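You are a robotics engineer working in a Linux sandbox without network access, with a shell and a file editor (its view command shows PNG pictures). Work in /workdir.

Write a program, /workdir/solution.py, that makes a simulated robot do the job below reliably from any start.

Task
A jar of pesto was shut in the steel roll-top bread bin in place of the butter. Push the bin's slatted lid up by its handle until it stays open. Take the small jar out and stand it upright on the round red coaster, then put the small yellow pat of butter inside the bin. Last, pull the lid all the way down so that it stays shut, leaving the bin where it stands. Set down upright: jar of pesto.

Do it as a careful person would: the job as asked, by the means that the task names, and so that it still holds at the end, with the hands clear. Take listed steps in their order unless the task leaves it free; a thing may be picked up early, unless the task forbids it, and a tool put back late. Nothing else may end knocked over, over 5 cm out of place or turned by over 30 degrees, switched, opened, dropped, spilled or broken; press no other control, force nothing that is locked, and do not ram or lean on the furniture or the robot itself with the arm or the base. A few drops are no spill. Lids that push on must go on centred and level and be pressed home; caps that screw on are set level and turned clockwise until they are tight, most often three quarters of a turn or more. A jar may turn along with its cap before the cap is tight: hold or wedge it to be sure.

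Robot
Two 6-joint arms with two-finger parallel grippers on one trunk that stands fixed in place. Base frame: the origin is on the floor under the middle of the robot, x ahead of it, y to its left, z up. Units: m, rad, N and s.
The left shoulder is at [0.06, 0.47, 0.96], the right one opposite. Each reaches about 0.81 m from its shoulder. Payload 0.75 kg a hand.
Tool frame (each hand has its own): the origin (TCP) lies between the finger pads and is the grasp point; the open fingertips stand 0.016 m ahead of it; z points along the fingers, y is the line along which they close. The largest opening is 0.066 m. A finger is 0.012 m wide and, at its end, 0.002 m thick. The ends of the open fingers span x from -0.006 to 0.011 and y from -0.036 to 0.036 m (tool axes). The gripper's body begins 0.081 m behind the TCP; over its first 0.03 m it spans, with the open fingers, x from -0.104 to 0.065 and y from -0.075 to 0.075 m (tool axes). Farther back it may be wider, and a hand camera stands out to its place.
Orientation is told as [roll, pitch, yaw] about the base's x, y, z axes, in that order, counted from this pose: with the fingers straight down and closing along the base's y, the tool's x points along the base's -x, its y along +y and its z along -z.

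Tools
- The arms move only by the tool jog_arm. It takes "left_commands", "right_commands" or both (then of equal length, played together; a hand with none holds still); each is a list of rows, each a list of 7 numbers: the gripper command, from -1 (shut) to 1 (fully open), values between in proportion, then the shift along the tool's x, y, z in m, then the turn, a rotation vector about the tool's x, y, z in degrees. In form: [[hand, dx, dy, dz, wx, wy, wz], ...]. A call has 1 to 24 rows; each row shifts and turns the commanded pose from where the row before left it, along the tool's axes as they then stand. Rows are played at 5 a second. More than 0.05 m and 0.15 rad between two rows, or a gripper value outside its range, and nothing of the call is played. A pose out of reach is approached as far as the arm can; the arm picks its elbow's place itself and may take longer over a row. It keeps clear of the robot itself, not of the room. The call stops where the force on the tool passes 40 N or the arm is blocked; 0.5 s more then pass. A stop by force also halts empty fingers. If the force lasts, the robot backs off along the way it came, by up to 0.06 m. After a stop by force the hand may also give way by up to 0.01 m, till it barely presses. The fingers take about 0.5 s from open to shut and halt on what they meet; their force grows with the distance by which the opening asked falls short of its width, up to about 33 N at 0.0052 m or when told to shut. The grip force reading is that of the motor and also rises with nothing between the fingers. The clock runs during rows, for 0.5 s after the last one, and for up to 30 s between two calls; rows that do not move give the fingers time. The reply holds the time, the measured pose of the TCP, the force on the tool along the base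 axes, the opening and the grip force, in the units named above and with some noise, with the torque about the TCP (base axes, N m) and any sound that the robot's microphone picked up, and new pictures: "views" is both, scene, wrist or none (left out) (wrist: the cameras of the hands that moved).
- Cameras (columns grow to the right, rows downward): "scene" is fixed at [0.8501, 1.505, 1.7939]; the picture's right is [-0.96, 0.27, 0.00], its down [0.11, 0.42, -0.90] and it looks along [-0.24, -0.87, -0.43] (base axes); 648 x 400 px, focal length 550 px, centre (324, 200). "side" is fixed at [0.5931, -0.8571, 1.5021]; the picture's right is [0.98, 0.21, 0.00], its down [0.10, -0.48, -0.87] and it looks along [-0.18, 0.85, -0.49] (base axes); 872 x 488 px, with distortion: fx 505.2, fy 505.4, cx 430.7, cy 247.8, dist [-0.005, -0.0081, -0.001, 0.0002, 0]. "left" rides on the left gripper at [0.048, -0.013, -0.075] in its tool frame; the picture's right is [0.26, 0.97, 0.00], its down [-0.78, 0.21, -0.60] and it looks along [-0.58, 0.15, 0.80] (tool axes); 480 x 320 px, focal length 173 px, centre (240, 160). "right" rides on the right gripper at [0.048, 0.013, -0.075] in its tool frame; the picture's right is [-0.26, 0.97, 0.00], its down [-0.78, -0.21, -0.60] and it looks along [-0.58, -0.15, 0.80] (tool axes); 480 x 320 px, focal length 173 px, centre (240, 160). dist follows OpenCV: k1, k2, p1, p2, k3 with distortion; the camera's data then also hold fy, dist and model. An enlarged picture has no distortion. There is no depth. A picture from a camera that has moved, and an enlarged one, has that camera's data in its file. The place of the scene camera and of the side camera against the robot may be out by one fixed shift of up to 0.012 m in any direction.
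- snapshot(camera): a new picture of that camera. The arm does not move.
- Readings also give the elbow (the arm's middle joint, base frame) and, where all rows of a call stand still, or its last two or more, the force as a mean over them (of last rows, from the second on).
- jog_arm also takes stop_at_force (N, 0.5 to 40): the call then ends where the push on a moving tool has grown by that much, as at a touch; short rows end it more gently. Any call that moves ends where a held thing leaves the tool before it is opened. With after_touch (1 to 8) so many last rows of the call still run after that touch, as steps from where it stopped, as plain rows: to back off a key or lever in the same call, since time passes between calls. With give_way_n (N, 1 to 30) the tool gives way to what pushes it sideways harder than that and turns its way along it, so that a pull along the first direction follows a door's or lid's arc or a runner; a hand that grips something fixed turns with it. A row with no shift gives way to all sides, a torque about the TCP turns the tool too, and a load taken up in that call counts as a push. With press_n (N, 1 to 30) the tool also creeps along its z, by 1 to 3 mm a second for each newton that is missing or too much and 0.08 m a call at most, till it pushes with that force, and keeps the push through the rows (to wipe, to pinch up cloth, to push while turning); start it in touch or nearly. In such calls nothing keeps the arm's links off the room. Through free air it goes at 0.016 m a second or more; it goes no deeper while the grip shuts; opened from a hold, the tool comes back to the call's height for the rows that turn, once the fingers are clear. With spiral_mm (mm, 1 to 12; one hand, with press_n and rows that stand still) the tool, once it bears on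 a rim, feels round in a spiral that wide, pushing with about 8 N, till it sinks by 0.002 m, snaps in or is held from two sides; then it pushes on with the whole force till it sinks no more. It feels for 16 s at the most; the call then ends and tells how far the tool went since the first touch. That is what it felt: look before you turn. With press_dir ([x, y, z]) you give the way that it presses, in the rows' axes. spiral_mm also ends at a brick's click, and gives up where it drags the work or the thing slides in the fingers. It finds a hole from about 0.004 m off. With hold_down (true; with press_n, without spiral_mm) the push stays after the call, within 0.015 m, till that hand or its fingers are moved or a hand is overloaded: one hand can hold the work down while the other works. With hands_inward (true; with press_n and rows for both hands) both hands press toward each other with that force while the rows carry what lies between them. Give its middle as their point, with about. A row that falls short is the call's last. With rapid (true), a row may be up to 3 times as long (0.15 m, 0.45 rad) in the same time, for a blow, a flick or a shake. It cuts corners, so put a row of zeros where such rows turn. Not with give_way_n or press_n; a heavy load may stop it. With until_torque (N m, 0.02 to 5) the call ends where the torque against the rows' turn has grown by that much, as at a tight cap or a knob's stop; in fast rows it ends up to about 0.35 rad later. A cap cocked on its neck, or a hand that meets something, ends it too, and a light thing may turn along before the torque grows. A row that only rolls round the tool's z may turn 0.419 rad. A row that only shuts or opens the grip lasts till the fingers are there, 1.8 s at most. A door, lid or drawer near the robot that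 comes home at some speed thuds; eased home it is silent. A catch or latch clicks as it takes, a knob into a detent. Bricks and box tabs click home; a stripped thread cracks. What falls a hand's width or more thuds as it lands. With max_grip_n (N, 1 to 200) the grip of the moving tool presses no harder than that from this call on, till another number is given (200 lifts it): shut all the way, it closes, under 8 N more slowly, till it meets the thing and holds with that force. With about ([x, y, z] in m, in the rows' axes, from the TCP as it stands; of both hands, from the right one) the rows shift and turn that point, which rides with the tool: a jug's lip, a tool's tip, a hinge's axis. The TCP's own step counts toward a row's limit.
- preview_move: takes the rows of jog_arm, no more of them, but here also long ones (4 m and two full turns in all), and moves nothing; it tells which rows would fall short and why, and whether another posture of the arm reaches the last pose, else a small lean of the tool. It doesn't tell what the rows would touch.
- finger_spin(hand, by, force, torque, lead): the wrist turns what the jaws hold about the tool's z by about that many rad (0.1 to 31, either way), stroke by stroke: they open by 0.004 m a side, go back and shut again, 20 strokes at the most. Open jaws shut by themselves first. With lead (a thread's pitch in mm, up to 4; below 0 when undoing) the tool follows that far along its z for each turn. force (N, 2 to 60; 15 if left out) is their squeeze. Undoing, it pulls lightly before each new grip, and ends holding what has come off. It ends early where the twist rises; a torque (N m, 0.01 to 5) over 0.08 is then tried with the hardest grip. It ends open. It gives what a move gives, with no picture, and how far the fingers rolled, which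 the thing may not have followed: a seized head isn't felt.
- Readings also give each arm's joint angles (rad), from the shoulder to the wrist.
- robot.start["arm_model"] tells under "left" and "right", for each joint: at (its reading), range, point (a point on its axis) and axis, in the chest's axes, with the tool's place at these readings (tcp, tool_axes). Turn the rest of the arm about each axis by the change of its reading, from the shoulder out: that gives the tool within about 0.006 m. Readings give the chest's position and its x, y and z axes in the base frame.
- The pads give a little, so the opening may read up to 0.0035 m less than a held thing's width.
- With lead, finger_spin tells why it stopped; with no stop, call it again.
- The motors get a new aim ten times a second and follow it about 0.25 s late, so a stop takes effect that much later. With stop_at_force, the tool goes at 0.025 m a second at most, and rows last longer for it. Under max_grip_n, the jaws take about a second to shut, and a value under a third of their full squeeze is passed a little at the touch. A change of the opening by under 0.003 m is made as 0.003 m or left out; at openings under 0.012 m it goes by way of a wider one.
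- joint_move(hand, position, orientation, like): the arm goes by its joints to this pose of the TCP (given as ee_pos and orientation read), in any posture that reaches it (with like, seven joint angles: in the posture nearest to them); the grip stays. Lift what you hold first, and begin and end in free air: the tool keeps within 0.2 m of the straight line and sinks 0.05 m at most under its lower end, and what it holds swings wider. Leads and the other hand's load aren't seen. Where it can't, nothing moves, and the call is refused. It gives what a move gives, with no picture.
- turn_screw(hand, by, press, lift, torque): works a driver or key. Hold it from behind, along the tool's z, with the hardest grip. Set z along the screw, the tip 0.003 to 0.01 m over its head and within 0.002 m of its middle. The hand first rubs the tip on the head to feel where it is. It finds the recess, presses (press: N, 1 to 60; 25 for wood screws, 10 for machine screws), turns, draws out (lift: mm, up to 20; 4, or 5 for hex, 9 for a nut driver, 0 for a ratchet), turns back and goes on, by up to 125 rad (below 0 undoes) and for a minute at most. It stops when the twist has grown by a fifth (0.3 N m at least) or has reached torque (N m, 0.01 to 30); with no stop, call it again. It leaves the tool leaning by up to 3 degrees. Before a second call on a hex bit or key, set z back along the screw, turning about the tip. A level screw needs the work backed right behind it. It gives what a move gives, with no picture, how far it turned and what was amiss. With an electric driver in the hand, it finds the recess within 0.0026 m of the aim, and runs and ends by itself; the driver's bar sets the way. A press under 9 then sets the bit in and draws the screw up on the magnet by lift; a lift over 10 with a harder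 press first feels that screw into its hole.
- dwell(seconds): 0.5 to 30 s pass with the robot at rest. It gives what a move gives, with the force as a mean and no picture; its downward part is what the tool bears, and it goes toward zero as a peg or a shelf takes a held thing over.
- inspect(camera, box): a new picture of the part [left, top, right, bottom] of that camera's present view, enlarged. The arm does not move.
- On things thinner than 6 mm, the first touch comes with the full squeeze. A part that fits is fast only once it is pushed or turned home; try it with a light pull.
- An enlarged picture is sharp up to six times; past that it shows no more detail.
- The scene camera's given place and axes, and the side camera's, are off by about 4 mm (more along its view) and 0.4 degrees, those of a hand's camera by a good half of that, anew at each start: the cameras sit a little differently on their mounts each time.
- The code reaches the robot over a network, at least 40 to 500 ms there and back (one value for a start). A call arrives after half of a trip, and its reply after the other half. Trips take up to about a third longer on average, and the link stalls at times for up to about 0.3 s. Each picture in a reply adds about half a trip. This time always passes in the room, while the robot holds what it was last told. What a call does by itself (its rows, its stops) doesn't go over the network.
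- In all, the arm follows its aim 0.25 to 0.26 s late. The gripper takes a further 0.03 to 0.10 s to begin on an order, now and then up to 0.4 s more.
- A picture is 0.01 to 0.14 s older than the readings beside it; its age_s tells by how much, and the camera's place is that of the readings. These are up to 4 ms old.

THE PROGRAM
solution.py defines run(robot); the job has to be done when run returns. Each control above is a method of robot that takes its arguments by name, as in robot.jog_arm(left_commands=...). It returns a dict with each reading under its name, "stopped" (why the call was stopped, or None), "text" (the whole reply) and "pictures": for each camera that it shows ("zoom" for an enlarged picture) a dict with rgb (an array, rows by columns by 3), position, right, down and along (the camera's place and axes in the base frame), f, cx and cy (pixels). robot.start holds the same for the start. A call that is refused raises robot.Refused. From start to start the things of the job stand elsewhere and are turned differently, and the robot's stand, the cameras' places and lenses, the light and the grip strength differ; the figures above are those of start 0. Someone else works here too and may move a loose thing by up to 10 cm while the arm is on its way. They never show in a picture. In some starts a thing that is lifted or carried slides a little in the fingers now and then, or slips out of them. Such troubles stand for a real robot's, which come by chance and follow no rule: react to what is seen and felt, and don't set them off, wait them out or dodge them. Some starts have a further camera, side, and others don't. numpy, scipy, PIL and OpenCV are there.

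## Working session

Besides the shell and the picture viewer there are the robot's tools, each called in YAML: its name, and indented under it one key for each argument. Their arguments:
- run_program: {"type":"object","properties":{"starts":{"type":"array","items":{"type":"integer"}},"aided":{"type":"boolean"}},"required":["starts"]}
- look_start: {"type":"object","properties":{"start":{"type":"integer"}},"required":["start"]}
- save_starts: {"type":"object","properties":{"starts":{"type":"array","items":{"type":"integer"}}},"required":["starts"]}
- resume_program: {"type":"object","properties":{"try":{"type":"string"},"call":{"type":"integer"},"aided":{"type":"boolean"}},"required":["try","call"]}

Start 0 reads:
time_s: 0.0
left_ee_pos: [0.3004, 0.4702, 1.1582]
left_orientation: [-0.002, 0.007, -0.002]
left_wrist_force: [0.0, 0.6, 0.1]
left_ft_torque: [0.02, -0.05, -0.01]
left_opening: 0.066
left_grasp_force: 0.1
left_joint angles: [-0.002, -0.337, 0.0, 1.585, 0.002, 1.901, -0.005]
left_elbow: [0.0171, 0.4701, 1.2629]
right_ee_pos: [0.3003, -0.4696, 1.1585]
right_orientation: [0.002, 0.005, 0.0]
right_wrist_force: [-0.1, -0.2, 0.3]
right_ft_torque: [-0.03, -0.01, 0.04]
right_opening: 0.066
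right_grasp_force: 0.2
right_joint angles: [0.0, -0.337, 0.0, 1.583, 0.003, 1.901, 0.0]
right_elbow: [0.0171, -0.4699, 1.2628]
chest position: [0.0, -0.0002, 0.96]
chest axes: [[1.0, 0.0, 0.0], [0.0, 1.0, 0.0], [0.0, 0.0, 1.0]]
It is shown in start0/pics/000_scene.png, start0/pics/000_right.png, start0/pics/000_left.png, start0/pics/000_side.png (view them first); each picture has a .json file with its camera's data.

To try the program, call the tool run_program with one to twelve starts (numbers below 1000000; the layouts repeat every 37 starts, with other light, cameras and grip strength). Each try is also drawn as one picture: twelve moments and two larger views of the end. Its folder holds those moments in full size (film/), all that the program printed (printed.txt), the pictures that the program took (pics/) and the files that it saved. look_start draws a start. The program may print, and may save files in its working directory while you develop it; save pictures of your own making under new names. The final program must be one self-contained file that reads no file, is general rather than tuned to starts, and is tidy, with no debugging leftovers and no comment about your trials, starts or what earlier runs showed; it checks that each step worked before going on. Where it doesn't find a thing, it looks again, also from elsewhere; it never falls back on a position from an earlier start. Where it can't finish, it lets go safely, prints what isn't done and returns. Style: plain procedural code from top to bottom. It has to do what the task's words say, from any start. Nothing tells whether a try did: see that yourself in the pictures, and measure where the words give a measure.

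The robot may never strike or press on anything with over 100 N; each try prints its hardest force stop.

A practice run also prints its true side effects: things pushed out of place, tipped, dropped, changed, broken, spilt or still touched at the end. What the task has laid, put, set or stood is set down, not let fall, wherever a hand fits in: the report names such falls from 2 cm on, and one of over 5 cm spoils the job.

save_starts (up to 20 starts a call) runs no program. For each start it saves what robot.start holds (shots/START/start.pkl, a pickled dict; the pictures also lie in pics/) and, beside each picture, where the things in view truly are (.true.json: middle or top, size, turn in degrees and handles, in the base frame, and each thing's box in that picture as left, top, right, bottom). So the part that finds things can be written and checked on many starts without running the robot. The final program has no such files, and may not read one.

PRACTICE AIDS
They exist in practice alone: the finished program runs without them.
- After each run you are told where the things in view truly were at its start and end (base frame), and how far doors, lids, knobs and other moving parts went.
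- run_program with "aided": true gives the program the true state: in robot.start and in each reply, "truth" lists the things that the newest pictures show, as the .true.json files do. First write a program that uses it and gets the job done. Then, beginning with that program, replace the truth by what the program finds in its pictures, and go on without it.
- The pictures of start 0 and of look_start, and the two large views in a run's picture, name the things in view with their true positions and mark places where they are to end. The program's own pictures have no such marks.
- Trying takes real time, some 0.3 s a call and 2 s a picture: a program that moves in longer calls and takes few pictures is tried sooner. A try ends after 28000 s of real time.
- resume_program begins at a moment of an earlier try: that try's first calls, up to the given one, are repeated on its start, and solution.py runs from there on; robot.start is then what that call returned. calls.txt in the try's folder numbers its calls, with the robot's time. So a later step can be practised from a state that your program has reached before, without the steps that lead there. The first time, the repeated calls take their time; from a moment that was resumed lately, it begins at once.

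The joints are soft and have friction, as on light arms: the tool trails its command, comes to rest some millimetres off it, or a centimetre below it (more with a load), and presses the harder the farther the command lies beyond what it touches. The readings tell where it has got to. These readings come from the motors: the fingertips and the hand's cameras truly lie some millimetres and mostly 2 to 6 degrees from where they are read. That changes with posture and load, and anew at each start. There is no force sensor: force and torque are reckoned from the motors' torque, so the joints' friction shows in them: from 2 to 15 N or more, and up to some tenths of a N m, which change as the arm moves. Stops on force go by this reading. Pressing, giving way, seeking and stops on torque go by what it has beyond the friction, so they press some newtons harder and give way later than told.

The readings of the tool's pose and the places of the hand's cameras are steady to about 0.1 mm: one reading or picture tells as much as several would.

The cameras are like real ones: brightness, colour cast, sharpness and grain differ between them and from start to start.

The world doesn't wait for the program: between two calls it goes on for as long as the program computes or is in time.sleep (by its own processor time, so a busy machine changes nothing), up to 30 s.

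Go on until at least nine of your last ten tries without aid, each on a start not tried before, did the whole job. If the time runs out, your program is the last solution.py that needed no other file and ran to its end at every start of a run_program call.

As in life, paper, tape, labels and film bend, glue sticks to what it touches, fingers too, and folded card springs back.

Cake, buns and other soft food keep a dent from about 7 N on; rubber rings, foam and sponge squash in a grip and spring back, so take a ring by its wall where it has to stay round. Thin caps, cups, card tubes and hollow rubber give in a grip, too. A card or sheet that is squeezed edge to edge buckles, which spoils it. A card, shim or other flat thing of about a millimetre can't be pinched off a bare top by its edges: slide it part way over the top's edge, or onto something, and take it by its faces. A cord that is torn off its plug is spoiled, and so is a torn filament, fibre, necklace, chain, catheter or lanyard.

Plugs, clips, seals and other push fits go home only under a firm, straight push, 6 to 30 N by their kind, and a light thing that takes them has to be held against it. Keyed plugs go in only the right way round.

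```bash
cd /workdir; ls -laR . | head -50; nproc; free -g; python3 -c "import numpy, scipy, cv2, PIL; print(numpy.__version__, scipy.__version__, cv2.__version__, PIL.__version__)"; python3 --version; pip list 2>/dev/null
```

```text
.:
total 16
drwxr-xr-x  4 agent agent 4096 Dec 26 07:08 .
drwxr-xr-x 22 root  root  4096 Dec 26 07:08 ..
drwxr-xr-x  2 agent agent 4096 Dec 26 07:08 pics
drwxr-xr-x  3 agent agent 4096 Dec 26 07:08 start0

./pics:
total 8
drwxr-xr-x 2 agent agent 4096 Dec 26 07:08 .
drwxr-xr-x 4 agent agent 4096 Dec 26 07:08 ..

./start0:
total 12
drwxr-xr-x 3 agent agent 4096 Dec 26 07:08 .
drwxr-xr-x 4 agent agent 4096 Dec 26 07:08 ..
drwxr-xr-x 2 agent agent 4096 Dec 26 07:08 pics

./start0/pics:
total 1432
drwxr-xr-x 2 agent agent   4096 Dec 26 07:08 .
drwxr-xr-x 3 agent agent   4096 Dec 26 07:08 ..
-rw-r--r-- 1 agent agent    198 Jan  1  1970 000_left.json
-rw-r--r-- 1 agent agent 209861 Jan  1  1970 000_left.png
-rw-r--r-- 1 agent agent    200 Jan  1  1970 000_right.json
-rw-r--r-- 1 agent agent 221704 Jan  1  1970 000_right.png
-rw-r--r-- 1 agent agent    196 Jan  1  1970 000_scene.json
-rw-r--r-- 1 agent agent 396245 Jan  1  1970 000_scene.png
-rw-r--r-- 1 agent agent    276 Jan  1  1970 000_side.json
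-rw-r--r-- 1 agent agent 603475 Jan  1  1970 000_side.png
2
               total        used        free      shared  buff/cache   available
Mem:               3           0           3           0           0           3
Swap:              0           0           0
2.3.5 1.16.1 4.12.0 12.3.0
Python 3.13.15
```

View /workdir/start0/pics/000_scene.png

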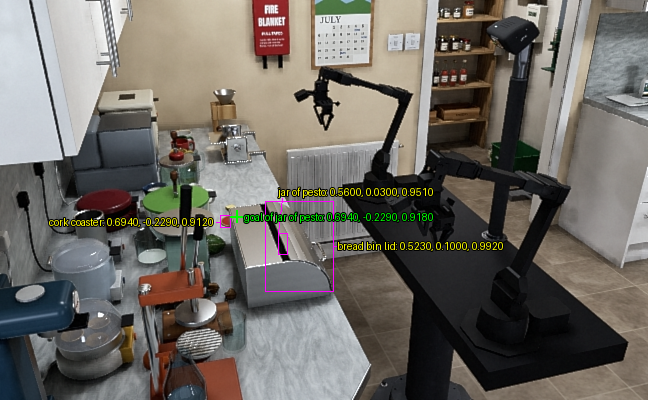

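View /workdir/start0/pics/000_side.png

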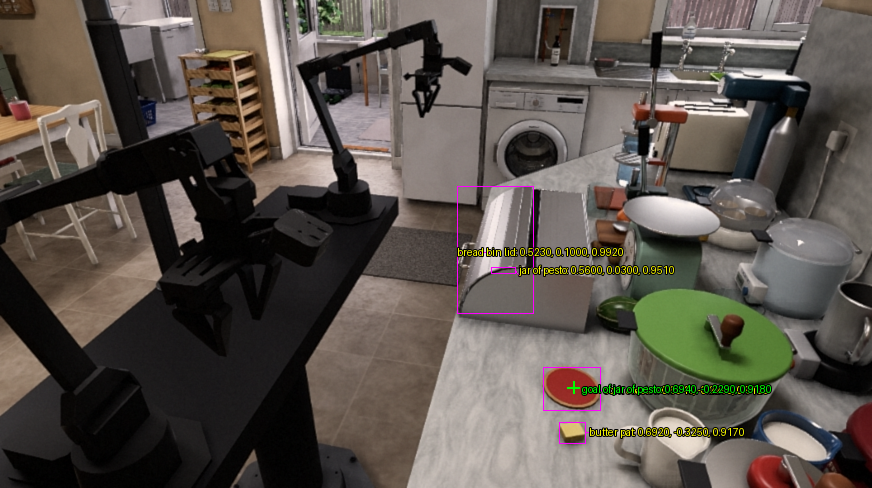

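View /workdir/start0/pics/000_left.png

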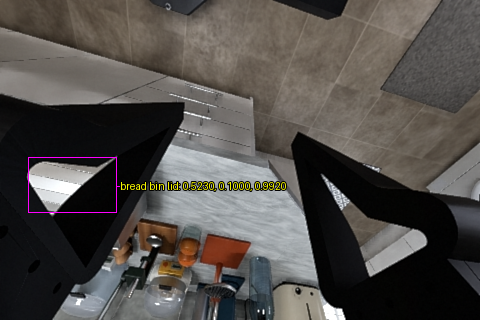

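View /workdir/start0/pics/000_right.png

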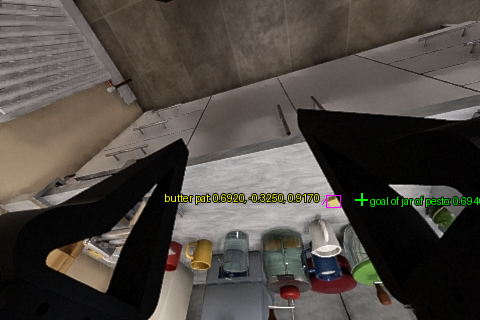

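save_starts:
  starts: [0,1,2,3,4,5,6,7,8,9,10,11,12,13,14,15,16,17,18,19]

```text
shots/0: start.pkl, pics/000_scene.true.json, pics/000_right.true.json, pics/000_left.true.json, pics/000_side.true.json
shots/1: start.pkl, pics/000_scene.true.json, pics/000_right.true.json, pics/000_left.true.json, pics/000_side.true.json
shots/2: start.pkl, pics/000_scene.true.json, pics/000_right.true.json, pics/000_left.true.json, pics/000_side.true.json
shots/3: start.pkl, pics/000_scene.true.json, pics/000_right.true.json, pics/000_left.true.json, pics/000_side.true.json
shots/4: start.pkl, pics/000_scene.true.json, pics/000_right.true.json, pics/000_left.true.json, pics/000_side.true.json
shots/5: start.pkl, pics/000_scene.true.json, pics/000_right.true.json, pics/000_left.true.json, pics/000_side.true.json
shots/6: start.pkl, pics/000_scene.true.json, pics/000_right.true.json, pics/000_left.true.json, pics/000_side.true.json
shots/7: start.pkl, pics/000_scene.true.json, pics/000_right.true.json, pics/000_left.true.json, pics/000_side.true.json
shots/8: start.pkl, pics/000_scene.true.json, pics/000_right.true.json, pics/000_left.true.json, pics/000_side.true.json
shots/9: start.pkl, pics/000_scene.true.json, pics/000_right.true.json, pics/000_left.true.json, pics/000_side.true.json
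shots/10: start.pkl, pics/000_scene.true.json, pics/000_right.true.json, pics/000_left.true.json, pics/000_side.true.json
shots/11: start.pkl, pics/000_scene.true.json, pics/000_right.true.json, pics/000_left.true.json, pics/000_side.true.json
shots/12: start.pkl, pics/000_scene.true.json, pics/000_right.true.json, pics/000_left.true.json, pics/000_side.true.json
shots/13: start.pkl, pics/000_scene.true.json, pics/000_right.true.json, pics/000_left.true.json, pics/000_side.true.json
shots/14: start.pkl, pics/000_scene.true.json, pics/000_right.true.json, pics/000_left.true.json, pics/000_side.true.json
shots/15: start.pkl, pics/000_scene.true.json, pics/000_right.true.json, pics/000_left.true.json, pics/000_side.true.json
shots/16: start.pkl, pics/000_scene.true.json, pics/000_right.true.json, pics/000_left.true.json, pics/000_side.true.json
shots/17: start.pkl, pics/000_scene.true.json, pics/000_right.true.json, pics/000_left.true.json, pics/000_side.true.json
shots/18: start.pkl, pics/000_scene.true.json, pics/000_right.true.json, pics/000_left.true.json, pics/000_side.true.json
shots/19: start.pkl, pics/000_scene.true.json, pics/000_right.true.json, pics/000_left.true.json, pics/000_side.true.json
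```

```bash
cd /workdir; cat start0/pics/*.json; echo; ls -R shots | head -40
```

```text
{"position": [0.2524, 0.4588, 1.2335], "right": [-0.2556, 0.9668, -0.0016], "down": [0.7795, 0.207, 0.5913], "along": [0.5719, 0.1499, -0.8065], "f": 172.6, "cx": 240.0, "cy": 160.0, "age_s": 0.042}{"position": [0.2535, -0.4568, 1.2338], "right": [0.2546, 0.967, -0.0005], "down": [0.7786, -0.2047, 0.5931], "along": [0.5735, -0.1514, -0.8051], "f": 172.6, "cx": 240.0, "cy": 160.0, "age_s": 0.048}{"position": [0.8501, 1.505, 1.7939], "right": [-0.9641, 0.2654, 0.0], "down": [0.1145, 0.416, -0.9021], "along": [-0.2394, -0.8698, -0.4315], "f": 549.5, "cx": 324.0, "cy": 200.0, "age_s": 0.116}{"position": [0.5931, -0.8571, 1.5021], "right": [0.9777, 0.2098, 0.0], "down": [0.1025, -0.4777, -0.8725], "along": [-0.1831, 0.8531, -0.4886], "f": 505.2, "cx": 430.7, "cy": 247.8, "fy": 505.4, "dist": [-0.005, -0.0081, -0.001, 0.0002, 0], "model": "radial", "age_s": 0.104}
shots:
0
1
10
11
12
13
14
15
16
17
18
19
2
3
4
5
6
7
8
9

shots/0:
pics
start.pkl

shots/0/pics:
000_left.json
000_left.png
000_left.true.json
000_right.json
000_right.png
000_right.true.json
000_scene.json
000_scene.png
000_scene.true.json
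000_side.json
000_side.png
000_side.true.json
```

save_starts:
  starts: [20,21,22,23,24,25,26,27,28,29,30,31,32,33,34,35,36,37,38,39]

```text
shots/20: start.pkl, pics/000_scene.true.json, pics/000_right.true.json, pics/000_left.true.json, pics/000_side.true.json
shots/21: start.pkl, pics/000_scene.true.json, pics/000_right.true.json, pics/000_left.true.json, pics/000_side.true.json
shots/22: start.pkl, pics/000_scene.true.json, pics/000_right.true.json, pics/000_left.true.json, pics/000_side.true.json
shots/23: start.pkl, pics/000_scene.true.json, pics/000_right.true.json, pics/000_left.true.json, pics/000_side.true.json
shots/24: start.pkl, pics/000_scene.true.json, pics/000_right.true.json, pics/000_left.true.json, pics/000_side.true.json
shots/25: start.pkl, pics/000_scene.true.json, pics/000_right.true.json, pics/000_left.true.json, pics/000_side.true.json
shots/26: start.pkl, pics/000_scene.true.json, pics/000_right.true.json, pics/000_left.true.json, pics/000_side.true.json
shots/27: start.pkl, pics/000_scene.true.json, pics/000_right.true.json, pics/000_left.true.json, pics/000_side.true.json
shots/28: start.pkl, pics/000_scene.true.json, pics/000_right.true.json, pics/000_left.true.json, pics/000_side.true.json
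shots/29: start.pkl, pics/000_scene.true.json, pics/000_right.true.json, pics/000_left.true.json, pics/000_side.true.json
shots/30: start.pkl, pics/000_scene.true.json, pics/000_right.true.json, pics/000_left.true.json, pics/000_side.true.json
shots/31: start.pkl, pics/000_scene.true.json, pics/000_right.true.json, pics/000_left.true.json, pics/000_side.true.json
shots/32: start.pkl, pics/000_scene.true.json, pics/000_right.true.json, pics/000_left.true.json, pics/000_side.true.json
shots/33: start.pkl, pics/000_scene.true.json, pics/000_right.true.json, pics/000_left.true.json, pics/000_side.true.json
shots/34: start.pkl, pics/000_scene.true.json, pics/000_right.true.json, pics/000_left.true.json, pics/000_side.true.json
shots/35: start.pkl, pics/000_scene.true.json, pics/000_right.true.json, pics/000_left.true.json, pics/000_side.true.json
shots/36: start.pkl, pics/000_scene.true.json, pics/000_right.true.json, pics/000_left.true.json, pics/000_side.true.json
shots/37: start.pkl, pics/000_scene.true.json, pics/000_right.true.json, pics/000_left.true.json, pics/000_side.true.json
shots/38: start.pkl, pics/000_scene.true.json, pics/000_right.true.json, pics/000_left.true.json, pics/000_side.true.json
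shots/39: start.pkl, pics/000_scene.true.json, pics/000_right.true.json, pics/000_left.true.json, pics/000_side.true.json
```

```bash
cd /workdir; for f in shots/0/pics/*.true.json; do echo $f; cat $f; echo; done; python3 -c "
import pickle
s=pickle.load(open('shots/0/start.pkl','rb'))
for k,v in s.items():
    if k=='pictures':
        for c,p in v.items():
            print(c,{kk:(vv if kk!='rgb' else vv.shape) for kk,vv in p.items()})
    else: print(k,':',v)
"
```

```text
shots/0/pics/000_left.true.json
{"time_s": 0.0, "things": [{"name": "bread bin lid", "centre": [0.523, 0.1, 0.992], "handles": [[0.464, 0.1, 0.942]], "moves": "turns", "axis": [0.0, 1.0, 0.0], "pivot": [0.608, 0.1, 1.044], "now": -0.0, "shut_open": [0.0, 105.0], "box": [28, 157, 116, 212]}, {"name": "jar of pesto", "centre": [0.56, 0.03, 0.951], "size": [0.05, 0.05, 0.07], "yaw": -90.0, "tilt": 0, "foot_top_z": [0.916, 0.986]}, {"name": "cork coaster", "centre": [0.694, -0.229, 0.912], "size": [0.09, 0.09, 0.005], "yaw": 158.0, "tilt": 0, "foot_top_z": [0.91, 0.915]}, {"name": "butter pat", "centre": [0.692, -0.325, 0.917], "size": [0.03, 0.024, 0.014], "yaw": 23.0, "tilt": 0, "foot_top_z": [0.91, 0.924]}]}
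shots/0/pics/000_right.true.json
{"time_s": 0.0, "things": [{"name": "bread bin lid", "centre": [0.523, 0.1, 0.992], "handles": [[0.464, 0.1, 0.942]], "moves": "turns", "axis": [0.0, 1.0, 0.0], "pivot": [0.608, 0.1, 1.044], "now": -0.0, "shut_open": [0.0, 105.0]}, {"name": "jar of pesto", "centre": [0.56, 0.03, 0.951], "size": [0.05, 0.05, 0.07], "yaw": -90.0, "tilt": 0, "foot_top_z": [0.916, 0.986]}, {"name": "cork coaster", "centre": [0.694, -0.229, 0.912], "size": [0.09, 0.09, 0.005], "yaw": 158.0, "tilt": 0, "foot_top_z": [0.91, 0.915]}, {"name": "butter pat", "centre": [0.692, -0.325, 0.917], "size": [0.03, 0.024, 0.014], "yaw": 23.0, "tilt": 0, "foot_top_z": [0.91, 0.924], "box": [326, 195, 340, 207]}]}
shots/0/pics/000_scene.true.json
{"time_s": 0.0, "things": [{"name": "bread bin lid", "centre": [0.523, 0.1, 0.992], "handles": [[0.464, 0.1, 0.942]], "moves": "turns", "axis": [0.0, 1.0, 0.0], "pivot": [0.608, 0.1, 1.044], "now": -0.0, "shut_open": [0.0, 105.0], "box": [265, 201, 333, 291]}, {"name": "jar of pesto", "centre": [0.56, 0.03, 0.951], "size": [0.05, 0.05, 0.07], "yaw": -90.0, "tilt": 0, "foot_top_z": [0.916, 0.986], "box": [278, 233, 287, 254]}, {"name": "cork coaster", "centre": [0.694, -0.229, 0.912], "size": [0.09, 0.09, 0.005], "yaw": 158.0, "tilt": 0, "foot_top_z": [0.91, 0.915], "box": [220, 215, 230, 227]}, {"name": "butter pat", "centre": [0.692, -0.325, 0.917], "size": [0.03, 0.024, 0.014], "yaw": 23.0, "tilt": 0, "foot_top_z": [0.91, 0.924]}]}
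shots/0/pics/000_side.true.json
{"time_s": 0.0, "things": [{"name": "bread bin lid", "centre": [0.523, 0.1, 0.992], "handles": [[0.464, 0.1, 0.942]], "moves": "turns", "axis": [0.0, 1.0, 0.0], "pivot": [0.608, 0.1, 1.044], "now": -0.0, "shut_open": [0.0, 105.0], "box": [457, 186, 533, 313]}, {"name": "jar of pesto", "centre": [0.56, 0.03, 0.951], "size": [0.05, 0.05, 0.07], "yaw": -90.0, "tilt": 0, "foot_top_z": [0.916, 0.986], "box": [491, 267, 515, 273]}, {"name": "cork coaster", "centre": [0.694, -0.229, 0.912], "size": [0.09, 0.09, 0.005], "yaw": 158.0, "tilt": 0, "foot_top_z": [0.91, 0.915], "box": [543, 367, 600, 410]}, {"name": "butter pat", "centre": [0.692, -0.325, 0.917], "size": [0.03, 0.024, 0.014], "yaw": 23.0, "tilt": 0, "foot_top_z": [0.91, 0.924], "box": [559, 422, 585, 443]}]}
stopped : None
text : time_s: 0.0
left_ee_pos: [0.3004, 0.4702, 1.1582]
left_orientation: [-0.002, 0.007, -0.002]
left_wrist_force: [0.0, 0.6, 0.1]
left_ft_torque: [0.02, -0.05, -0.01]
left_opening: 0.066
left_grasp_force: 0.1
left_joint angles: [-0.002, -0.337, 0.0, 1.585, 0.002, 1.901, -0.005]
left_elbow: [0.0171, 0.4701, 1.2629]
right_ee_pos: [0.3003, -0.4696, 1.1585]
right_orientation: [0.002, 0.005, 0.0]
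right_wrist_force: [-0.1, -0.2, 0.3]
right_ft_torque: [-0.03, -0.01, 0.04]
right_opening: 0.066
right_grasp_force: 0.2
right_joint angles: [0.0, -0.337, 0.0, 1.583, 0.003, 1.901, 0.0]
right_elbow: [0.0171, -0.4699, 1.2628]
chest position: [0.0, -0.0002, 0.96]
chest axes: [[1.0, 0.0, 0.0], [0.0, 1.0, 0.0], [0.0, 0.0, 1.0]]
time_s : 0.0
left_ee_pos : [0.3004, 0.4702, 1.1582]
left_orientation : [-0.002, 0.007, -0.002]
left_wrist_force : [0.0, 0.6, 0.1]
left_ft_torque : [0.02, -0.05, -0.01]
left_opening : 0.066
left_grasp_force : 0.1
left_joint angles : [-0.002, -0.337, 0.0, 1.585, 0.002, 1.901, -0.005]
left_elbow : [0.0171, 0.4701, 1.2629]
right_ee_pos : [0.3003, -0.4696, 1.1585]
right_orientation : [0.002, 0.005, 0.0]
right_wrist_force : [-0.1, -0.2, 0.3]
right_ft_torque : [-0.03, -0.01, 0.04]
right_opening : 0.066
right_grasp_force : 0.2
right_joint angles : [0.0, -0.337, 0.0, 1.583, 0.003, 1.901, 0.0]
right_elbow : [0.0171, -0.4699, 1.2628]
chest position : [0.0, -0.0002, 0.96]
chest axes : [[1.0, 0.0, 0.0], [0.0, 1.0, 0.0], [0.0, 0.0, 1.0]]
scene {'position': array([0.8501, 1.505 , 1.7939]), 'right': array([-0.9641,  0.2654,  0.    ]), 'down': array([ 0.1145,  0.416 , -0.9021]), 'along': array([-0.2394, -0.8698, -0.4315]), 'f': 549.5, 'cx': 324.0, 'cy': 200.0, 'age_s': 0.116, 'rgb': (400, 648, 3)}
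right {'position': array([ 0.2535, -0.4568,  1.2338]), 'right': array([ 2.546e-01,  9.670e-01, -5.000e-04]), 'down': array([ 0.7786, -0.2047,  0.5931]), 'along': array([ 0.5735, -0.1514, -0.8051]), 'f': 172.6, 'cx': 240.0, 'cy': 160.0, 'age_s': 0.048, 'rgb': (320, 480, 3)}
left {'position': array([0.2524, 0.4588, 1.2335]), 'right': array([-0.2556,  0.9668, -0.0016]), 'down': array([0.7795, 0.207 , 0.5913]), 'along': array([ 0.5719,  0.1499, -0.8065]), 'f': 172.6, 'cx': 240.0, 'cy': 160.0, 'age_s': 0.042, 'rgb': (320, 480, 3)}
side {'position': array([ 0.5931, -0.8571,  1.5021]), 'right': array([0.9777, 0.2098, 0.    ]), 'down': array([ 0.1025, -0.4777, -0.8725]), 'along': array([-0.1831,  0.8531, -0.4886]), 'f': 505.2, 'cx': 430.7, 'cy': 247.8, 'fy': 505.4, 'dist': array([-0.005 , -0.0081, -0.001 ,  0.0002,  0.    ]), 'model': 'radial', 'age_s': 0.104, 'rgb': (488, 872, 3)}
arm_model : {'left': {'at': [-0.00227, -0.3365, 0.0, 1.58476, 0.0014, 1.90101, -0.00454], 'range': [[-3.05433, 3.05433], [-1.81514, 1.22173], [0.0, 0.0], [0.03491, 3.10669], [-3.05433, 3.05433], [-1.8326, 2.19911], [-3.05433, 3.05433]], 'point': [[0.06, 0.47, -0.048], [0.06, 0.47, 0.0], [0.06, 0.47, 0.0], [0.0171, 0.4699, 0.3028], [0.2068, 0.4703, 0.3662], [0.3017, 0.4706, 0.3979], [0.3009, 0.4704, 0.2932]], 'axis': [[0.0, 0.0, -1.0], [-0.0024, 1.0, 0.0], [0.0, 0.0, 0.0], [-0.0024, 1.0, 0.0], [-0.9484, -0.0022, -0.317], [-0.0019, 1.0, -0.0014], [0.0077, 0.0014, 1.0]], 'slides': [False, False, False, False, False, False, False], 'tcp': [0.3002, 0.4703, 0.1982], 'tool_axes': [[-1.0, 0.0018, 0.0069], [0.0018, 1.0, -0.0014], [-0.0069, -0.0014, -1.0]]}, 'right': {'at': [0.0, -0.3365, 0.0, 1.58389, 0.00279, 1.90066, 0.00017], 'range': [[-3.05433, 3.05433], [-1.81514, 1.22173], [0.0, 0.0], [0.03491, 3.10669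], [-3.05433, 3.05433], [-1.8326, 2.19911], [-3.05433, 3.05433]], 'point': [[0.06, -0.47, -0.0481], [0.06, -0.47, 0.0], [0.06, -0.47, 0.0], [0.0172, -0.47, 0.3028], [0.2068, -0.47, 0.3664], [0.3016, -0.47, 0.3982], [0.3009, -0.4697, 0.2935]], 'axis': [[0.0, 0.0, 1.0], [0.0001, 1.0, 0.0], [0.0, 0.0, 0.0], [0.0001, 1.0, 0.0], [0.9481, -0.0001, 0.3179], [-0.0008, 1.0, 0.0026], [-0.0064, 0.0026, -1.0]], 'slides': [False, False, False, False, False, False, False], 'tcp': [0.3004, -0.4695, 0.1985], 'tool_axes': [[-1.0, 0.0002, 0.0056], [0.0002, 1.0, 0.0026], [-0.0056, 0.0026, -1.0]]}}
```

```bash
cd /workdir; python3 -c "
import pickle, json, numpy as np, os
for i in range(40):
    s=pickle.load(open(f'shots/{i}/start.pkl','rb'))
    t=json.load(open(f'shots/{i}/pics/000_scene.true.json'))['things']
    d={x['name']:x for x in t}
    L=d['bread bin lid']
    J=d['jar of pesto'];C=d.get('cork coaster');B=d.get('butter pat')
    print(i,'H',L['handles'][0],'piv',L['pivot'],'ax',L['axis'][:2],'J',J['centre'],J['size'][1:],'C',C['centre'],C['size'][0],'B',B['centre'],B['size'],B['yaw'], [k for k in d if k not in ('bread bin lid','jar of pesto','cork coaster','butter pat')])
print()
for i in range(40):
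    s=pickle.load(open(f'shots/{i}/start.pkl','rb'))
    P=s['pictures']
    print(i,s['left_ee_pos'],s['right_ee_pos'],s['chest position'],[(c,np.round(P[c]['position'],2).tolist(),P[c]['rgb'].shape[:2],round(P[c]['f'])) for c in P if c in('scene','side')],P['left']['f'])
"
```

```text
0 H [0.464, 0.1, 0.942] piv [0.608, 0.1, 1.044] ax [0.0, 1.0] J [0.56, 0.03, 0.951] [0.05, 0.07] C [0.694, -0.229, 0.912] 0.09 B [0.692, -0.325, 0.917] [0.03, 0.024, 0.014] 23.0 []
1 H [0.464, 0.2, 0.942] piv [0.608, 0.2, 1.044] ax [0.0, 1.0] J [0.56, 0.13, 0.951] [0.05, 0.07] C [0.536, -0.072, 0.912] 0.09 B [0.654, -0.32, 0.917] [0.03, 0.024, 0.014] -58.0 ['pasta roller gap dial']
2 H [0.464, 0.15, 0.942] piv [0.608, 0.15, 1.044] ax [0.0, 1.0] J [0.56, 0.08, 0.951] [0.05, 0.07] C [0.637, -0.154, 0.912] 0.09 B [0.543, -0.2, 0.917] [0.03, 0.024, 0.014] -26.0 ['pasta roller gap dial']
3 H [0.464, 0.2, 0.942] piv [0.608, 0.2, 1.044] ax [0.0, 1.0] J [0.56, 0.13, 0.951] [0.05, 0.07] C [0.529, -0.125, 0.912] 0.09 B [0.679, -0.253, 0.917] [0.03, 0.024, 0.014] -17.0 ['pasta roller gap dial']Traceback (most recent call last):
  File "<string>", line 8, in <module>
    J=d['jar of pesto'];C=d.get('cork coaster');B=d.get('butter pat')
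      ~^^^^^^^^^^^^^^^^
KeyError: 'jar of pesto'
```

```bash
cd /workdir; cat > truth.py <<'E'
import pickle, json, glob
def truth(i):
    d={}
    for f in sorted(glob.glob(f'/workdir/shots/{i}/pics/*.true.json')):
        cam=f.split('_')[-1].split('.')[0]
        for x in json.load(open(f))['things']:
            e=d.setdefault(x['name'],dict(x,boxes={}))
            if 'box' in x: e['boxes'][cam]=x['box']
    return d
def start(i): return pickle.load(open(f'/workdir/shots/{i}/start.pkl','rb'))
E
python3 -c "
from truth import *
import numpy as np
for i in range(40):
    d=truth(i)
    L=d['bread bin lid']
    J=d.get('jar of pesto',{});C=d.get('cork coaster',{});B=d.get('butter pat',{})
    print(i,'H',L['handles'][0],'piv',L['pivot'],'ax',L['axis'][:2],'J',J.get('centre'),'C',C.get('centre'),list(C.get('boxes',[])),'B',B.get('centre'),B.get('yaw'),list(B.get('boxes',[])), [k for k in d if k not in ('bread bin lid','jar of pesto','cork coaster','butter pat')])
print()
for i in range(40):
    s=start(i)
    P=s['pictures']
    print(i,s['left_ee_pos'],s['right_ee_pos'],[(c,np.round(P[c]['position'],2).tolist(),P[c]['rgb'].shape[:2],round(P[c]['f'])) for c in P if c in('scene','side')],P['left']['f'])
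"
```

```text
0 H [0.464, 0.1, 0.942] piv [0.608, 0.1, 1.044] ax [0.0, 1.0] J [0.56, 0.03, 0.951] C [0.694, -0.229, 0.912] ['scene', 'side'] B [0.692, -0.325, 0.917] 23.0 ['right', 'side'] []
1 H [0.464, 0.2, 0.942] piv [0.608, 0.2, 1.044] ax [0.0, 1.0] J [0.56, 0.13, 0.951] C [0.536, -0.072, 0.912] ['scene', 'side'] B [0.654, -0.32, 0.917] -58.0 ['right', 'scene', 'side'] ['pasta roller gap dial']
2 H [0.464, 0.15, 0.942] piv [0.608, 0.15, 1.044] ax [0.0, 1.0] J [0.56, 0.08, 0.951] C [0.637, -0.154, 0.912] ['right', 'scene', 'side'] B [0.543, -0.2, 0.917] -26.0 ['scene', 'side'] ['pasta roller gap dial']
3 H [0.464, 0.2, 0.942] piv [0.608, 0.2, 1.044] ax [0.0, 1.0] J [0.56, 0.13, 0.951] C [0.529, -0.125, 0.912] ['scene', 'side'] B [0.679, -0.253, 0.917] -17.0 ['right', 'scene', 'side'] ['pasta roller gap dial']
4 H [0.414, 0.05, 0.942] piv [0.558, 0.05, 1.044] ax [0.0, 1.0] J None C [0.643, -0.206, 0.912] ['right', 'scene', 'side'] B [0.545, -0.289, 0.917] -65.0 ['scene', 'side'] []
5 H [0.464, 0.15, 0.942] piv [0.608, 0.15, 1.044] ax [0.0, 1.0] J [0.56, 0.08, 0.951] C [0.527, -0.154, 0.912] ['scene', 'side'] B [0.631, -0.35, 0.917] -77.0 ['right', 'scene', 'side'] ['pasta roller gap dial']
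6 H [0.391, 0.04, 0.942] piv [0.535, 0.034, 1.044] ax [0.04, 1.0] J [0.484, -0.034, 0.951] C [0.506, -0.341, 0.912] ['right', 'scene', 'side'] B [0.452, -0.445, 0.917] 47.0 ['right', 'scene', 'side'] []
7 H [0.414, 0.05, 0.942] piv [0.558, 0.05, 1.044] ax [0.0, 1.0] J [0.51, -0.02, 0.951] C [0.643, -0.258, 0.912] ['right', 'scene', 'side'] B [0.533, -0.419, 0.917] 177.0 ['right', 'scene', 'side'] []
8 H [0.445, 0.168, 0.942] piv [0.587, 0.144, 1.044] ax [0.17, 0.99] J [0.528, 0.083, 0.951] C [0.62, -0.123, 0.912] ['scene', 'side'] B [0.512, -0.346, 0.917] 46.0 ['right', 'scene', 'side'] []
9 H [0.391, 0.163, 0.942] piv [0.535, 0.168, 1.044] ax [-0.03, 1.0] J [0.49, 0.096, 0.951] C [0.529, -0.141, 0.912] ['right', 'scene', 'side'] B [0.528, -0.383, 0.917] 93.0 ['right', 'scene', 'side'] ['pasta roller gap dial']
10 H [0.414, 0.05, 0.942] piv [0.558, 0.05, 1.044] ax [0.0, 1.0] J [0.51, -0.02, 0.951] C [0.572, -0.217, 0.912] ['scene', 'side'] B [0.45, -0.269, 0.917] 58.0 ['scene', 'side'] []
11 H [0.414, 0.2, 0.942] piv [0.558, 0.2, 1.044] ax [0.0, 1.0] J None C [0.474, -0.051, 0.912] ['right', 'scene', 'side'] B [0.467, -0.256, 0.917] -131.0 ['scene', 'side'] ['pasta roller gap dial', 'pasta roller back roller', 'bread bin', 'pasta roller crank']
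12 H [0.394, 0.152, 0.942] piv [0.537, 0.164, 1.044] ax [-0.09, 1.0] J [0.496, 0.091, 0.951] C [0.565, -0.14, 0.912] ['right', 'scene', 'side'] B [0.533, -0.261, 0.917] 85.0 ['scene', 'side'] ['pasta roller gap dial']
13 H [0.407, 0.007, 0.942] piv [0.55, 0.018, 1.044] ax [-0.08, 1.0] J [0.508, -0.055, 0.951] C [0.49, -0.251, 0.912] ['scene', 'side'] B [0.641, -0.345, 0.917] 59.0 ['right', 'scene', 'side'] []
14 H [0.414, 0.15, 0.942] piv [0.558, 0.15, 1.044] ax [0.0, 1.0] J [0.51, 0.08, 0.951] C [0.617, -0.217, 0.912] ['right', 'scene', 'side'] B [0.637, -0.374, 0.917] 35.0 ['right', 'scene', 'side'] ['pasta roller gap dial']
15 H [0.401, 0.045, 0.942] piv [0.544, 0.054, 1.044] ax [-0.07, 1.0] J None C [0.638, -0.239, 0.912] ['scene', 'side'] B [0.501, -0.341, 0.917] 78.0 ['scene', 'side'] []
16 H [0.401, 0.056, 0.942] piv [0.545, 0.06, 1.044] ax [-0.03, 1.0] J [0.499, -0.011, 0.951] C [0.506, -0.2, 0.912] ['scene', 'side'] B [0.473, -0.295, 0.917] -136.0 ['scene', 'side'] []
17 H [0.414, 0.2, 0.942] piv [0.558, 0.2, 1.044] ax [0.0, 1.0] J [0.51, 0.13, 0.951] C [0.532, -0.148, 0.912] ['scene', 'side'] B [0.628, -0.174, 0.917] -154.0 ['right', 'scene', 'side'] ['pasta roller gap dial', 'pasta roller back roller', 'bread bin', 'pasta roller crank']
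18 H [0.414, 0.15, 0.942] piv [0.558, 0.15, 1.044] ax [0.0, 1.0] J None C [0.579, -0.12, 0.912] ['scene', 'side'] B [0.555, -0.333, 0.917] 98.0 ['right', 'scene', 'side'] ['pasta roller gap dial']
19 H [0.414, 0.2, 0.942] piv [0.558, 0.2, 1.044] ax [0.0, 1.0] J None C [0.572, -0.154, 0.912] ['scene', 'side'] B [0.607, -0.283, 0.917] -85.0 ['scene', 'side'] ['pasta roller gap dial', 'pasta roller back roller', 'bread bin', 'pasta roller crank']
20 H [0.414, 0.05, 0.942] piv [0.558, 0.05, 1.044] ax [0.0, 1.0] J [0.51, -0.02, 0.951] C [0.535, -0.31, 0.912] ['scene', 'side'] B [0.651, -0.32, 0.917] 156.0 ['right', 'scene', 'side'] []
21 H [0.414, 0.05, 0.942] piv [0.558, 0.05, 1.044] ax [0.0, 1.0] J None C [0.636, -0.259, 0.912] ['scene', 'side'] B [0.515, -0.262, 0.917] -163.0 ['scene', 'side'] []
22 H [0.402, 0.069, 0.942] piv [0.546, 0.054, 1.044] ax [0.1, 0.99] J [0.491, -0.011, 0.951] C [0.57, -0.22, 0.912] ['scene', 'side'] B [0.456, -0.231, 0.917] 0.0 ['right', 'scene', 'side'] []
23 H [0.414, 0.2, 0.942] piv [0.558, 0.2, 1.044] ax [0.0, 1.0] J [0.51, 0.13, 0.951] C [0.573, -0.101, 0.912] ['scene', 'side'] B [0.515, -0.251, 0.917] 170.0 ['scene', 'side'] ['pasta roller gap dial', 'pasta roller back roller', 'bread bin', 'pasta roller crank']
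24 H [0.414, 0.15, 0.942] piv [0.558, 0.15, 1.044] ax [0.0, 1.0] J [0.51, 0.08, 0.951] C [0.55, -0.217, 0.912] ['scene', 'side'] B [0.594, -0.382, 0.917] -25.0 ['right', 'scene', 'side'] []
25 H [0.387, 0.138, 0.942] piv [0.531, 0.133, 1.044] ax [0.03, 1.0] J [0.481, 0.065, 0.951] C [0.578, -0.208, 0.912] ['scene', 'side'] B [0.652, -0.323, 0.917] 18.0 ['right', 'scene', 'side'] ['pasta roller gap dial']
26 H [0.414, 0.15, 0.942] piv [0.558, 0.15, 1.044] ax [0.0, 1.0] J [0.51, 0.08, 0.951] C [0.56, -0.173, 0.912] ['scene', 'side'] B [0.553, -0.407, 0.917] -113.0 ['right', 'scene', 'side'] ['pasta roller gap dial']
27 H [0.412, 0.153, 0.942] piv [0.555, 0.162, 1.044] ax [-0.06, 1.0] J [0.512, 0.089, 0.951] C [0.498, -0.129, 0.912] ['right', 'scene', 'side'] B [0.574, -0.323, 0.917] 37.0 ['scene', 'side'] ['pasta roller gap dial']
28 H [0.414, 0.05, 0.942] piv [0.558, 0.05, 1.044] ax [0.0, 1.0] J None C [0.582, -0.213, 0.912] ['scene', 'side'] B [0.48, -0.456, 0.917] -162.0 ['right', 'scene', 'side'] ['bread bin']
29 H [0.414, 0.25, 0.942] piv [0.558, 0.25, 1.044] ax [0.0, 1.0] J None C [0.485, -0.051, 0.912] ['right', 'scene', 'side'] B [0.467, -0.142, 0.917] 74.0 ['right', 'scene', 'side'] ['pasta roller gap dial', 'pasta roller back roller', 'pasta roller crank', 'bread bin']
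30 H [0.389, 0.132, 0.942] piv [0.532, 0.152, 1.044] ax [-0.14, 0.99] J [0.494, 0.076, 0.951] C [0.628, -0.13, 0.912] ['scene', 'side'] B [0.522, -0.211, 0.917] 116.0 ['right', 'scene', 'side'] ['pasta roller gap dial']
31 H [0.414, 0.05, 0.942] piv [0.558, 0.05, 1.044] ax [0.0, 1.0] J None C [0.661, -0.229, 0.912] ['scene', 'side'] B [0.573, -0.238, 0.917] -27.0 ['scene', 'side'] ['bread bin']
32 H [0.414, 0.25, 0.942] piv [0.558, 0.25, 1.044] ax [0.0, 1.0] J [0.51, 0.18, 0.951] C [0.499, 0.0, 0.912] ['left', 'right', 'scene', 'side'] B [0.571, -0.293, 0.917] -37.0 ['scene', 'side'] ['pasta roller gap dial', 'pasta roller back roller', 'pasta roller crank', 'bread bin']
33 H [0.414, 0.05, 0.942] piv [0.558, 0.05, 1.044] ax [0.0, 1.0] J [0.51, -0.02, 0.951] C [0.602, -0.228, 0.912] ['scene', 'side'] B [0.616, -0.366, 0.917] 75.0 ['right', 'scene', 'side'] []
34 H [0.414, 0.15, 0.942] piv [0.558, 0.15, 1.044] ax [0.0, 1.0] J [0.51, 0.08, 0.951] C [0.624, -0.16, 0.912] ['right', 'scene', 'side'] B [0.572, -0.284, 0.917] 4.0 ['scene', 'side'] ['pasta roller gap dial']
35 H [0.414, 0.15, 0.942] piv [0.558, 0.15, 1.044] ax [0.0, 1.0] J [0.51, 0.08, 0.951] C [0.59, -0.189, 0.912] ['right', 'scene', 'side'] B [0.499, -0.307, 0.917] -84.0 ['scene', 'side'] ['pasta roller gap dial']
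36 H [0.464, 0.1, 0.942] piv [0.608, 0.1, 1.044] ax [0.0, 1.0] J [0.56, 0.03, 0.951] C [0.561, -0.231, 0.912] ['scene', 'side'] B [0.665, -0.222, 0.917] -172.0 ['scene', 'side'] []
37 H [0.464, 0.1, 0.942] piv [0.608, 0.1, 1.044] ax [0.0, 1.0] J [0.56, 0.03, 0.951] C [0.694, -0.229, 0.912] ['scene', 'side'] B [0.692, -0.325, 0.917] 23.0 ['right', 'scene', 'side'] []
38 H [0.464, 0.2, 0.942] piv [0.608, 0.2, 1.044] ax [0.0, 1.0] J [0.56, 0.13, 0.951] C [0.536, -0.072, 0.912] ['scene', 'side'] B [0.654, -0.32, 0.917] -58.0 ['right', 'scene', 'side'] ['pasta roller gap dial']
39 H [0.464, 0.15, 0.942] piv [0.608, 0.15, 1.044] ax [0.0, 1.0] J [0.56, 0.08, 0.951] C [0.637, -0.154, 0.912] ['right', 'scene', 'side'] B [0.543, -0.2, 0.917] -26.0 ['scene', 'side'] ['pasta roller gap dial']

0 [0.3004, 0.4702, 1.1582] [0.3003, -0.4696, 1.1585] [('scene', [0.85, 1.5, 1.79], (400, 648), 550), ('side', [0.59, -0.86, 1.5], (488, 872), 505)] 172.6
1 [0.3004, 0.4702, 1.1583] [0.3006, -0.4697, 1.1582] [('scene', [0.08, 0.63, 1.71], (400, 648), 488), ('side', [0.7, -0.87, 1.37], (488, 872), 511)] 172.6
2 [0.3005, 0.4695, 1.1577] [0.3006, -0.4698, 1.1587] [('scene', [-0.06, 0.52, 1.72], (400, 648), 550), ('side', [0.98, -0.69, 1.47], (488, 872), 542)] 172.6
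3 [0.3003, 0.4704, 1.1576] [0.3004, -0.4699, 1.1585] [('scene', [0.94, 0.96, 1.83], (400, 648), 550), ('side', [-0.17, 0.59, 1.51], (488, 872), 651)] 172.6
4 [0.3006, 0.4697, 1.1575] [0.3004, -0.4697, 1.1584] [('scene', [0.4, -0.79, 1.62], (400, 648), 467), ('side', [0.05, -0.08, 1.99], (488, 872), 651)] 172.6
5 [0.3002, 0.4701, 1.1579] [0.3003, -0.4698, 1.1585] [('scene', [-0.01, 0.53, 1.75], (400, 648), 550), ('side', [0.9, -0.74, 1.48], (488, 872), 482)] 172.6
6 [0.3007, 0.4704, 1.1578] [0.3006, -0.4699, 1.1583] [('scene', [0.82, 0.51, 1.81], (400, 648), 550), ('side', [-0.33, -0.6, 1.34], (488, 872), 651)] 172.6
7 [0.3004, 0.4703, 1.1578] [0.3001, -0.4696, 1.1583] [('scene', [0.35, -0.61, 1.85], (400, 648), 391), ('side', [0.61, -0.9, 1.31], (488, 872), 496)] 172.6
8 [0.3007, 0.4695, 1.1582] [0.3004, -0.4701, 1.1586] [('scene', [0.85, -0.48, 1.81], (400, 648), 418), ('side', [0.58, -1.22, 1.49], (488, 872), 651)] 172.6
9 [0.3005, 0.4697, 1.1577] [0.3007, -0.4702, 1.1579] [('scene', [-0.16, 0.52, 1.68], (400, 648), 550), ('side', [0.36, -0.89, 1.36], (488, 872), 513)] 172.6
10 [0.3003, 0.4704, 1.1581] [0.3006, -0.47, 1.1582] [('scene', [0.05, -0.5, 1.82], (400, 648), 529), ('side', [0.88, -0.74, 1.39], (488, 872), 511)] 172.6
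11 [0.3002, 0.4702, 1.1581] [0.3009, -0.47, 1.1585] [('scene', [-0.15, 0.56, 1.62], (400, 648), 550), ('side', [0.3, 0.33, 1.99], (488, 872), 651)] 172.6
12 [0.3002, 0.4698, 1.1584] [0.3003, -0.4698, 1.1582] [('scene', [0.77, 0.61, 1.7], (400, 648), 507), ('side', [0.31, -0.86, 1.44], (488, 872), 591)] 172.6
13 [0.3005, 0.4702, 1.1581] [0.3003, -0.4702, 1.1584] [('scene', [0.81, 0.42, 1.87], (400, 648), 550), ('side', [0.66, -0.86, 1.4], (488, 872), 484)] 172.6
14 [0.3003, 0.47, 1.1574] [0.3005, -0.4698, 1.158] [('scene', [-0.03, 0.6, 1.74], (400, 648), 517), ('side', [-0.15, -1.16, 1.36], (488, 872), 651)] 172.6
15 [0.3005, 0.4701, 1.158] [0.3003, -0.4704, 1.1586] [('scene', [0.7, -0.75, 1.57], (400, 648), 411), ('side', [0.17, -0.02, 2.03], (488, 872), 571)] 172.6
16 [0.3005, 0.4704, 1.1578] [0.3005, -0.4694, 1.1583] [('scene', [-0.12, -0.55, 1.66], (400, 648), 498), ('side', [0.48, -0.87, 1.4], (488, 872), 556)] 172.6
17 [0.3006, 0.47, 1.1583] [0.3005, -0.4697, 1.1584] [('scene', [0.82, 1.0, 1.79], (400, 648), 550), ('side', [0.63, -0.86, 1.36], (488, 872), 602)] 172.6
18 [0.3002, 0.4703, 1.1579] [0.3005, -0.4699, 1.1587] [('scene', [0.04, 0.44, 1.86], (400, 648), 550), ('side', [0.09, -0.19, 1.98], (488, 872), 651)] 172.6
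19 [0.3006, 0.4705, 1.1582] [0.3005, -0.4702, 1.1583] [('scene', [-0.03, 0.59, 2.18], (400, 648), 550), ('side', [-0.38, -0.9, 1.58], (488, 872), 651)] 172.6
20 [0.3005, 0.4703, 1.1576] [0.3005, -0.4695, 1.1583] [('scene', [-0.1, -0.44, 1.77], (400, 648), 550), ('side', [0.92, -0.69, 1.47], (488, 872), 471)] 172.6
21 [0.3001, 0.47, 1.1579] [0.3003, -0.4703, 1.1582] [('scene', [-0.08, -0.63, 2.13], (400, 648), 550), ('side', [0.16, 0.12, 2.02], (488, 872), 582)] 172.6
22 [0.3004, 0.4699, 1.1579] [0.3, -0.4695, 1.1581] [('scene', [0.81, -0.75, 1.46], (400, 648), 422), ('side', [-0.13, -0.68, 1.46], (488, 872), 651)] 172.6
23 [0.3002, 0.4705, 1.1584] [0.3004, -0.4701, 1.1579] [('scene', [0.82, -0.68, 1.6], (400, 648), 466), ('side', [0.31, 0.02, 2.05], (488, 872), 651)] 172.6
24 [0.3004, 0.4699, 1.158] [0.3008, -0.47, 1.1587] [('scene', [-0.06, -0.47, 1.81], (400, 648), 548), ('side', [0.88, -0.77, 1.36], (488, 872), 483)] 172.6
25 [0.3006, 0.4703, 1.1578] [0.3008, -0.4695, 1.1581] [('scene', [1.02, 1.09, 2.24], (400, 648), 550), ('side', [0.76, 0.82, 1.35], (488, 872), 587)] 172.6
26 [0.3002, 0.4699, 1.1582] [0.3006, -0.47, 1.1583] [('scene', [-0.02, 0.59, 1.76], (400, 648), 523), ('side', [0.5, -0.87, 1.48], (488, 872), 469)] 172.6
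27 [0.3006, 0.4704, 1.1583] [0.3006, -0.4701, 1.1585] [('scene', [0.92, 0.71, 2.05], (400, 648), 550), ('side', [0.09, -0.85, 1.27], (488, 872), 651)] 172.6
28 [0.3006, 0.4699, 1.1578] [0.3002, -0.4702, 1.1588] [('scene', [0.59, -0.52, 1.93], (400, 648), 357), ('side', [0.19, 0.22, 2.06], (488, 872), 651)] 172.6
29 [0.3006, 0.4705, 1.1581] [0.3003, -0.4699, 1.1585] [('scene', [-0.07, 0.32, 1.86], (400, 648), 550), ('side', [0.21, 1.19, 1.53], (488, 872), 651)] 172.6
30 [0.3002, 0.47, 1.158] [0.3003, -0.4694, 1.1583] [('scene', [0.01, 0.45, 1.84], (400, 648), 550), ('side', [0.6, -0.85, 1.42], (488, 872), 592)] 172.6
31 [0.3006, 0.47, 1.1583] [0.3007, -0.4701, 1.1585] [('scene', [0.6, -0.63, 1.78], (400, 648), 438), ('side', [0.62, -1.24, 1.33], (488, 872), 651)] 172.6
32 [0.3002, 0.47, 1.1581] [0.3006, -0.4701, 1.1583] [('scene', [0.8, 0.46, 1.82], (400, 648), 550), ('side', [0.06, 0.09, 1.99], (488, 872), 651)] 172.6
33 [0.3006, 0.4705, 1.1577] [0.3005, -0.4699, 1.1586] [('scene', [0.97, -1.04, 2.33], (400, 648), 550), ('side', [-0.08, -0.79, 1.3], (488, 872), 651)] 172.6
34 [0.3004, 0.4702, 1.1579] [0.3006, -0.4698, 1.1582] [('scene', [0.87, 0.92, 1.88], (400, 648), 550), ('side', [0.63, -0.87, 1.34], (488, 872), 561)] 172.6
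35 [0.3005, 0.4698, 1.1581] [0.3006, -0.4697, 1.1581] [('scene', [0.79, -0.57, 1.74], (400, 648), 435), ('side', [1.02, 1.0, 1.59], (488, 872), 651)] 172.6
36 [0.3006, 0.4703, 1.1582] [0.3003, -0.4697, 1.1585] [('scene', [-0.06, 0.6, 1.64], (400, 648), 497), ('side', [0.72, -0.81, 1.5], (488, 872), 528)] 172.6
37 [0.3003, 0.4703, 1.1581] [0.3003, -0.4696, 1.1586] [('scene', [0.86, 1.01, 1.84], (400, 648), 550), ('side', [0.44, -0.89, 1.45], (488, 872), 559)] 172.6
38 [0.3003, 0.4701, 1.1581] [0.3007, -0.4697, 1.1583] [('scene', [0.85, -0.5, 1.81], (400, 648), 386), ('side', [0.37, -0.9, 1.37], (488, 872), 590)] 172.6
39 [0.3004, 0.4695, 1.1579] [0.3005, -0.4697, 1.1586] [('scene', [0.85, -0.69, 1.61], (400, 648), 453), ('side', [0.36, -0.03, 2.07], (488, 872), 651)] 172.6
```

```bash
cd /workdir; mkdir -p v; python3 -c "
from truth import *
import numpy as np, cv2
for g in range(4):
    ims=[]
    for i in range(g*6,g*6+6):
        P=start(i)['pictures']
        a=P['scene']['rgb']; b=cv2.resize(P['side']['rgb'],(715,400),interpolation=cv2.INTER_AREA)
        im=np.hstack([a,b]).copy(); cv2.putText(im,str(i),(5,25),0,1,(255,255,0),2)
        ims.append(im)
    cv2.imwrite(f'v/ov{g}a.png',np.vstack(ims[:3])[:,:,::-1])
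    cv2.imwrite(f'v/ov{g}b.png',np.vstack(ims[3:])[:,:,::-1])
"; grep -h -o '{"name": "bread bin",[^}]*}' shots/11/pics/*scene.true.json shots/28/pics/*.true.json
```

```text
{"name": "bread bin", "centre": [0.556, 0.2, 0.973], "size": [0.37, 0.228, 0.127], "yaw": -90.0, "tilt": 0, "foot_top_z": [0.91, 1.037], "box": [182, 180, 361, 355]}
{"name": "bread bin", "top": [0.555, 0.05, 0.916], "size": [0.34, 0.2], "yaw": -90.0}
{"name": "bread bin", "top": [0.555, 0.05, 0.916], "size": [0.34, 0.2], "yaw": -90.0}
{"name": "bread bin", "top": [0.555, 0.05, 0.916], "size": [0.34, 0.2], "yaw": -90.0}
{"name": "bread bin", "top": [0.555, 0.05, 0.916], "size": [0.34, 0.2], "yaw": -90.0}
```

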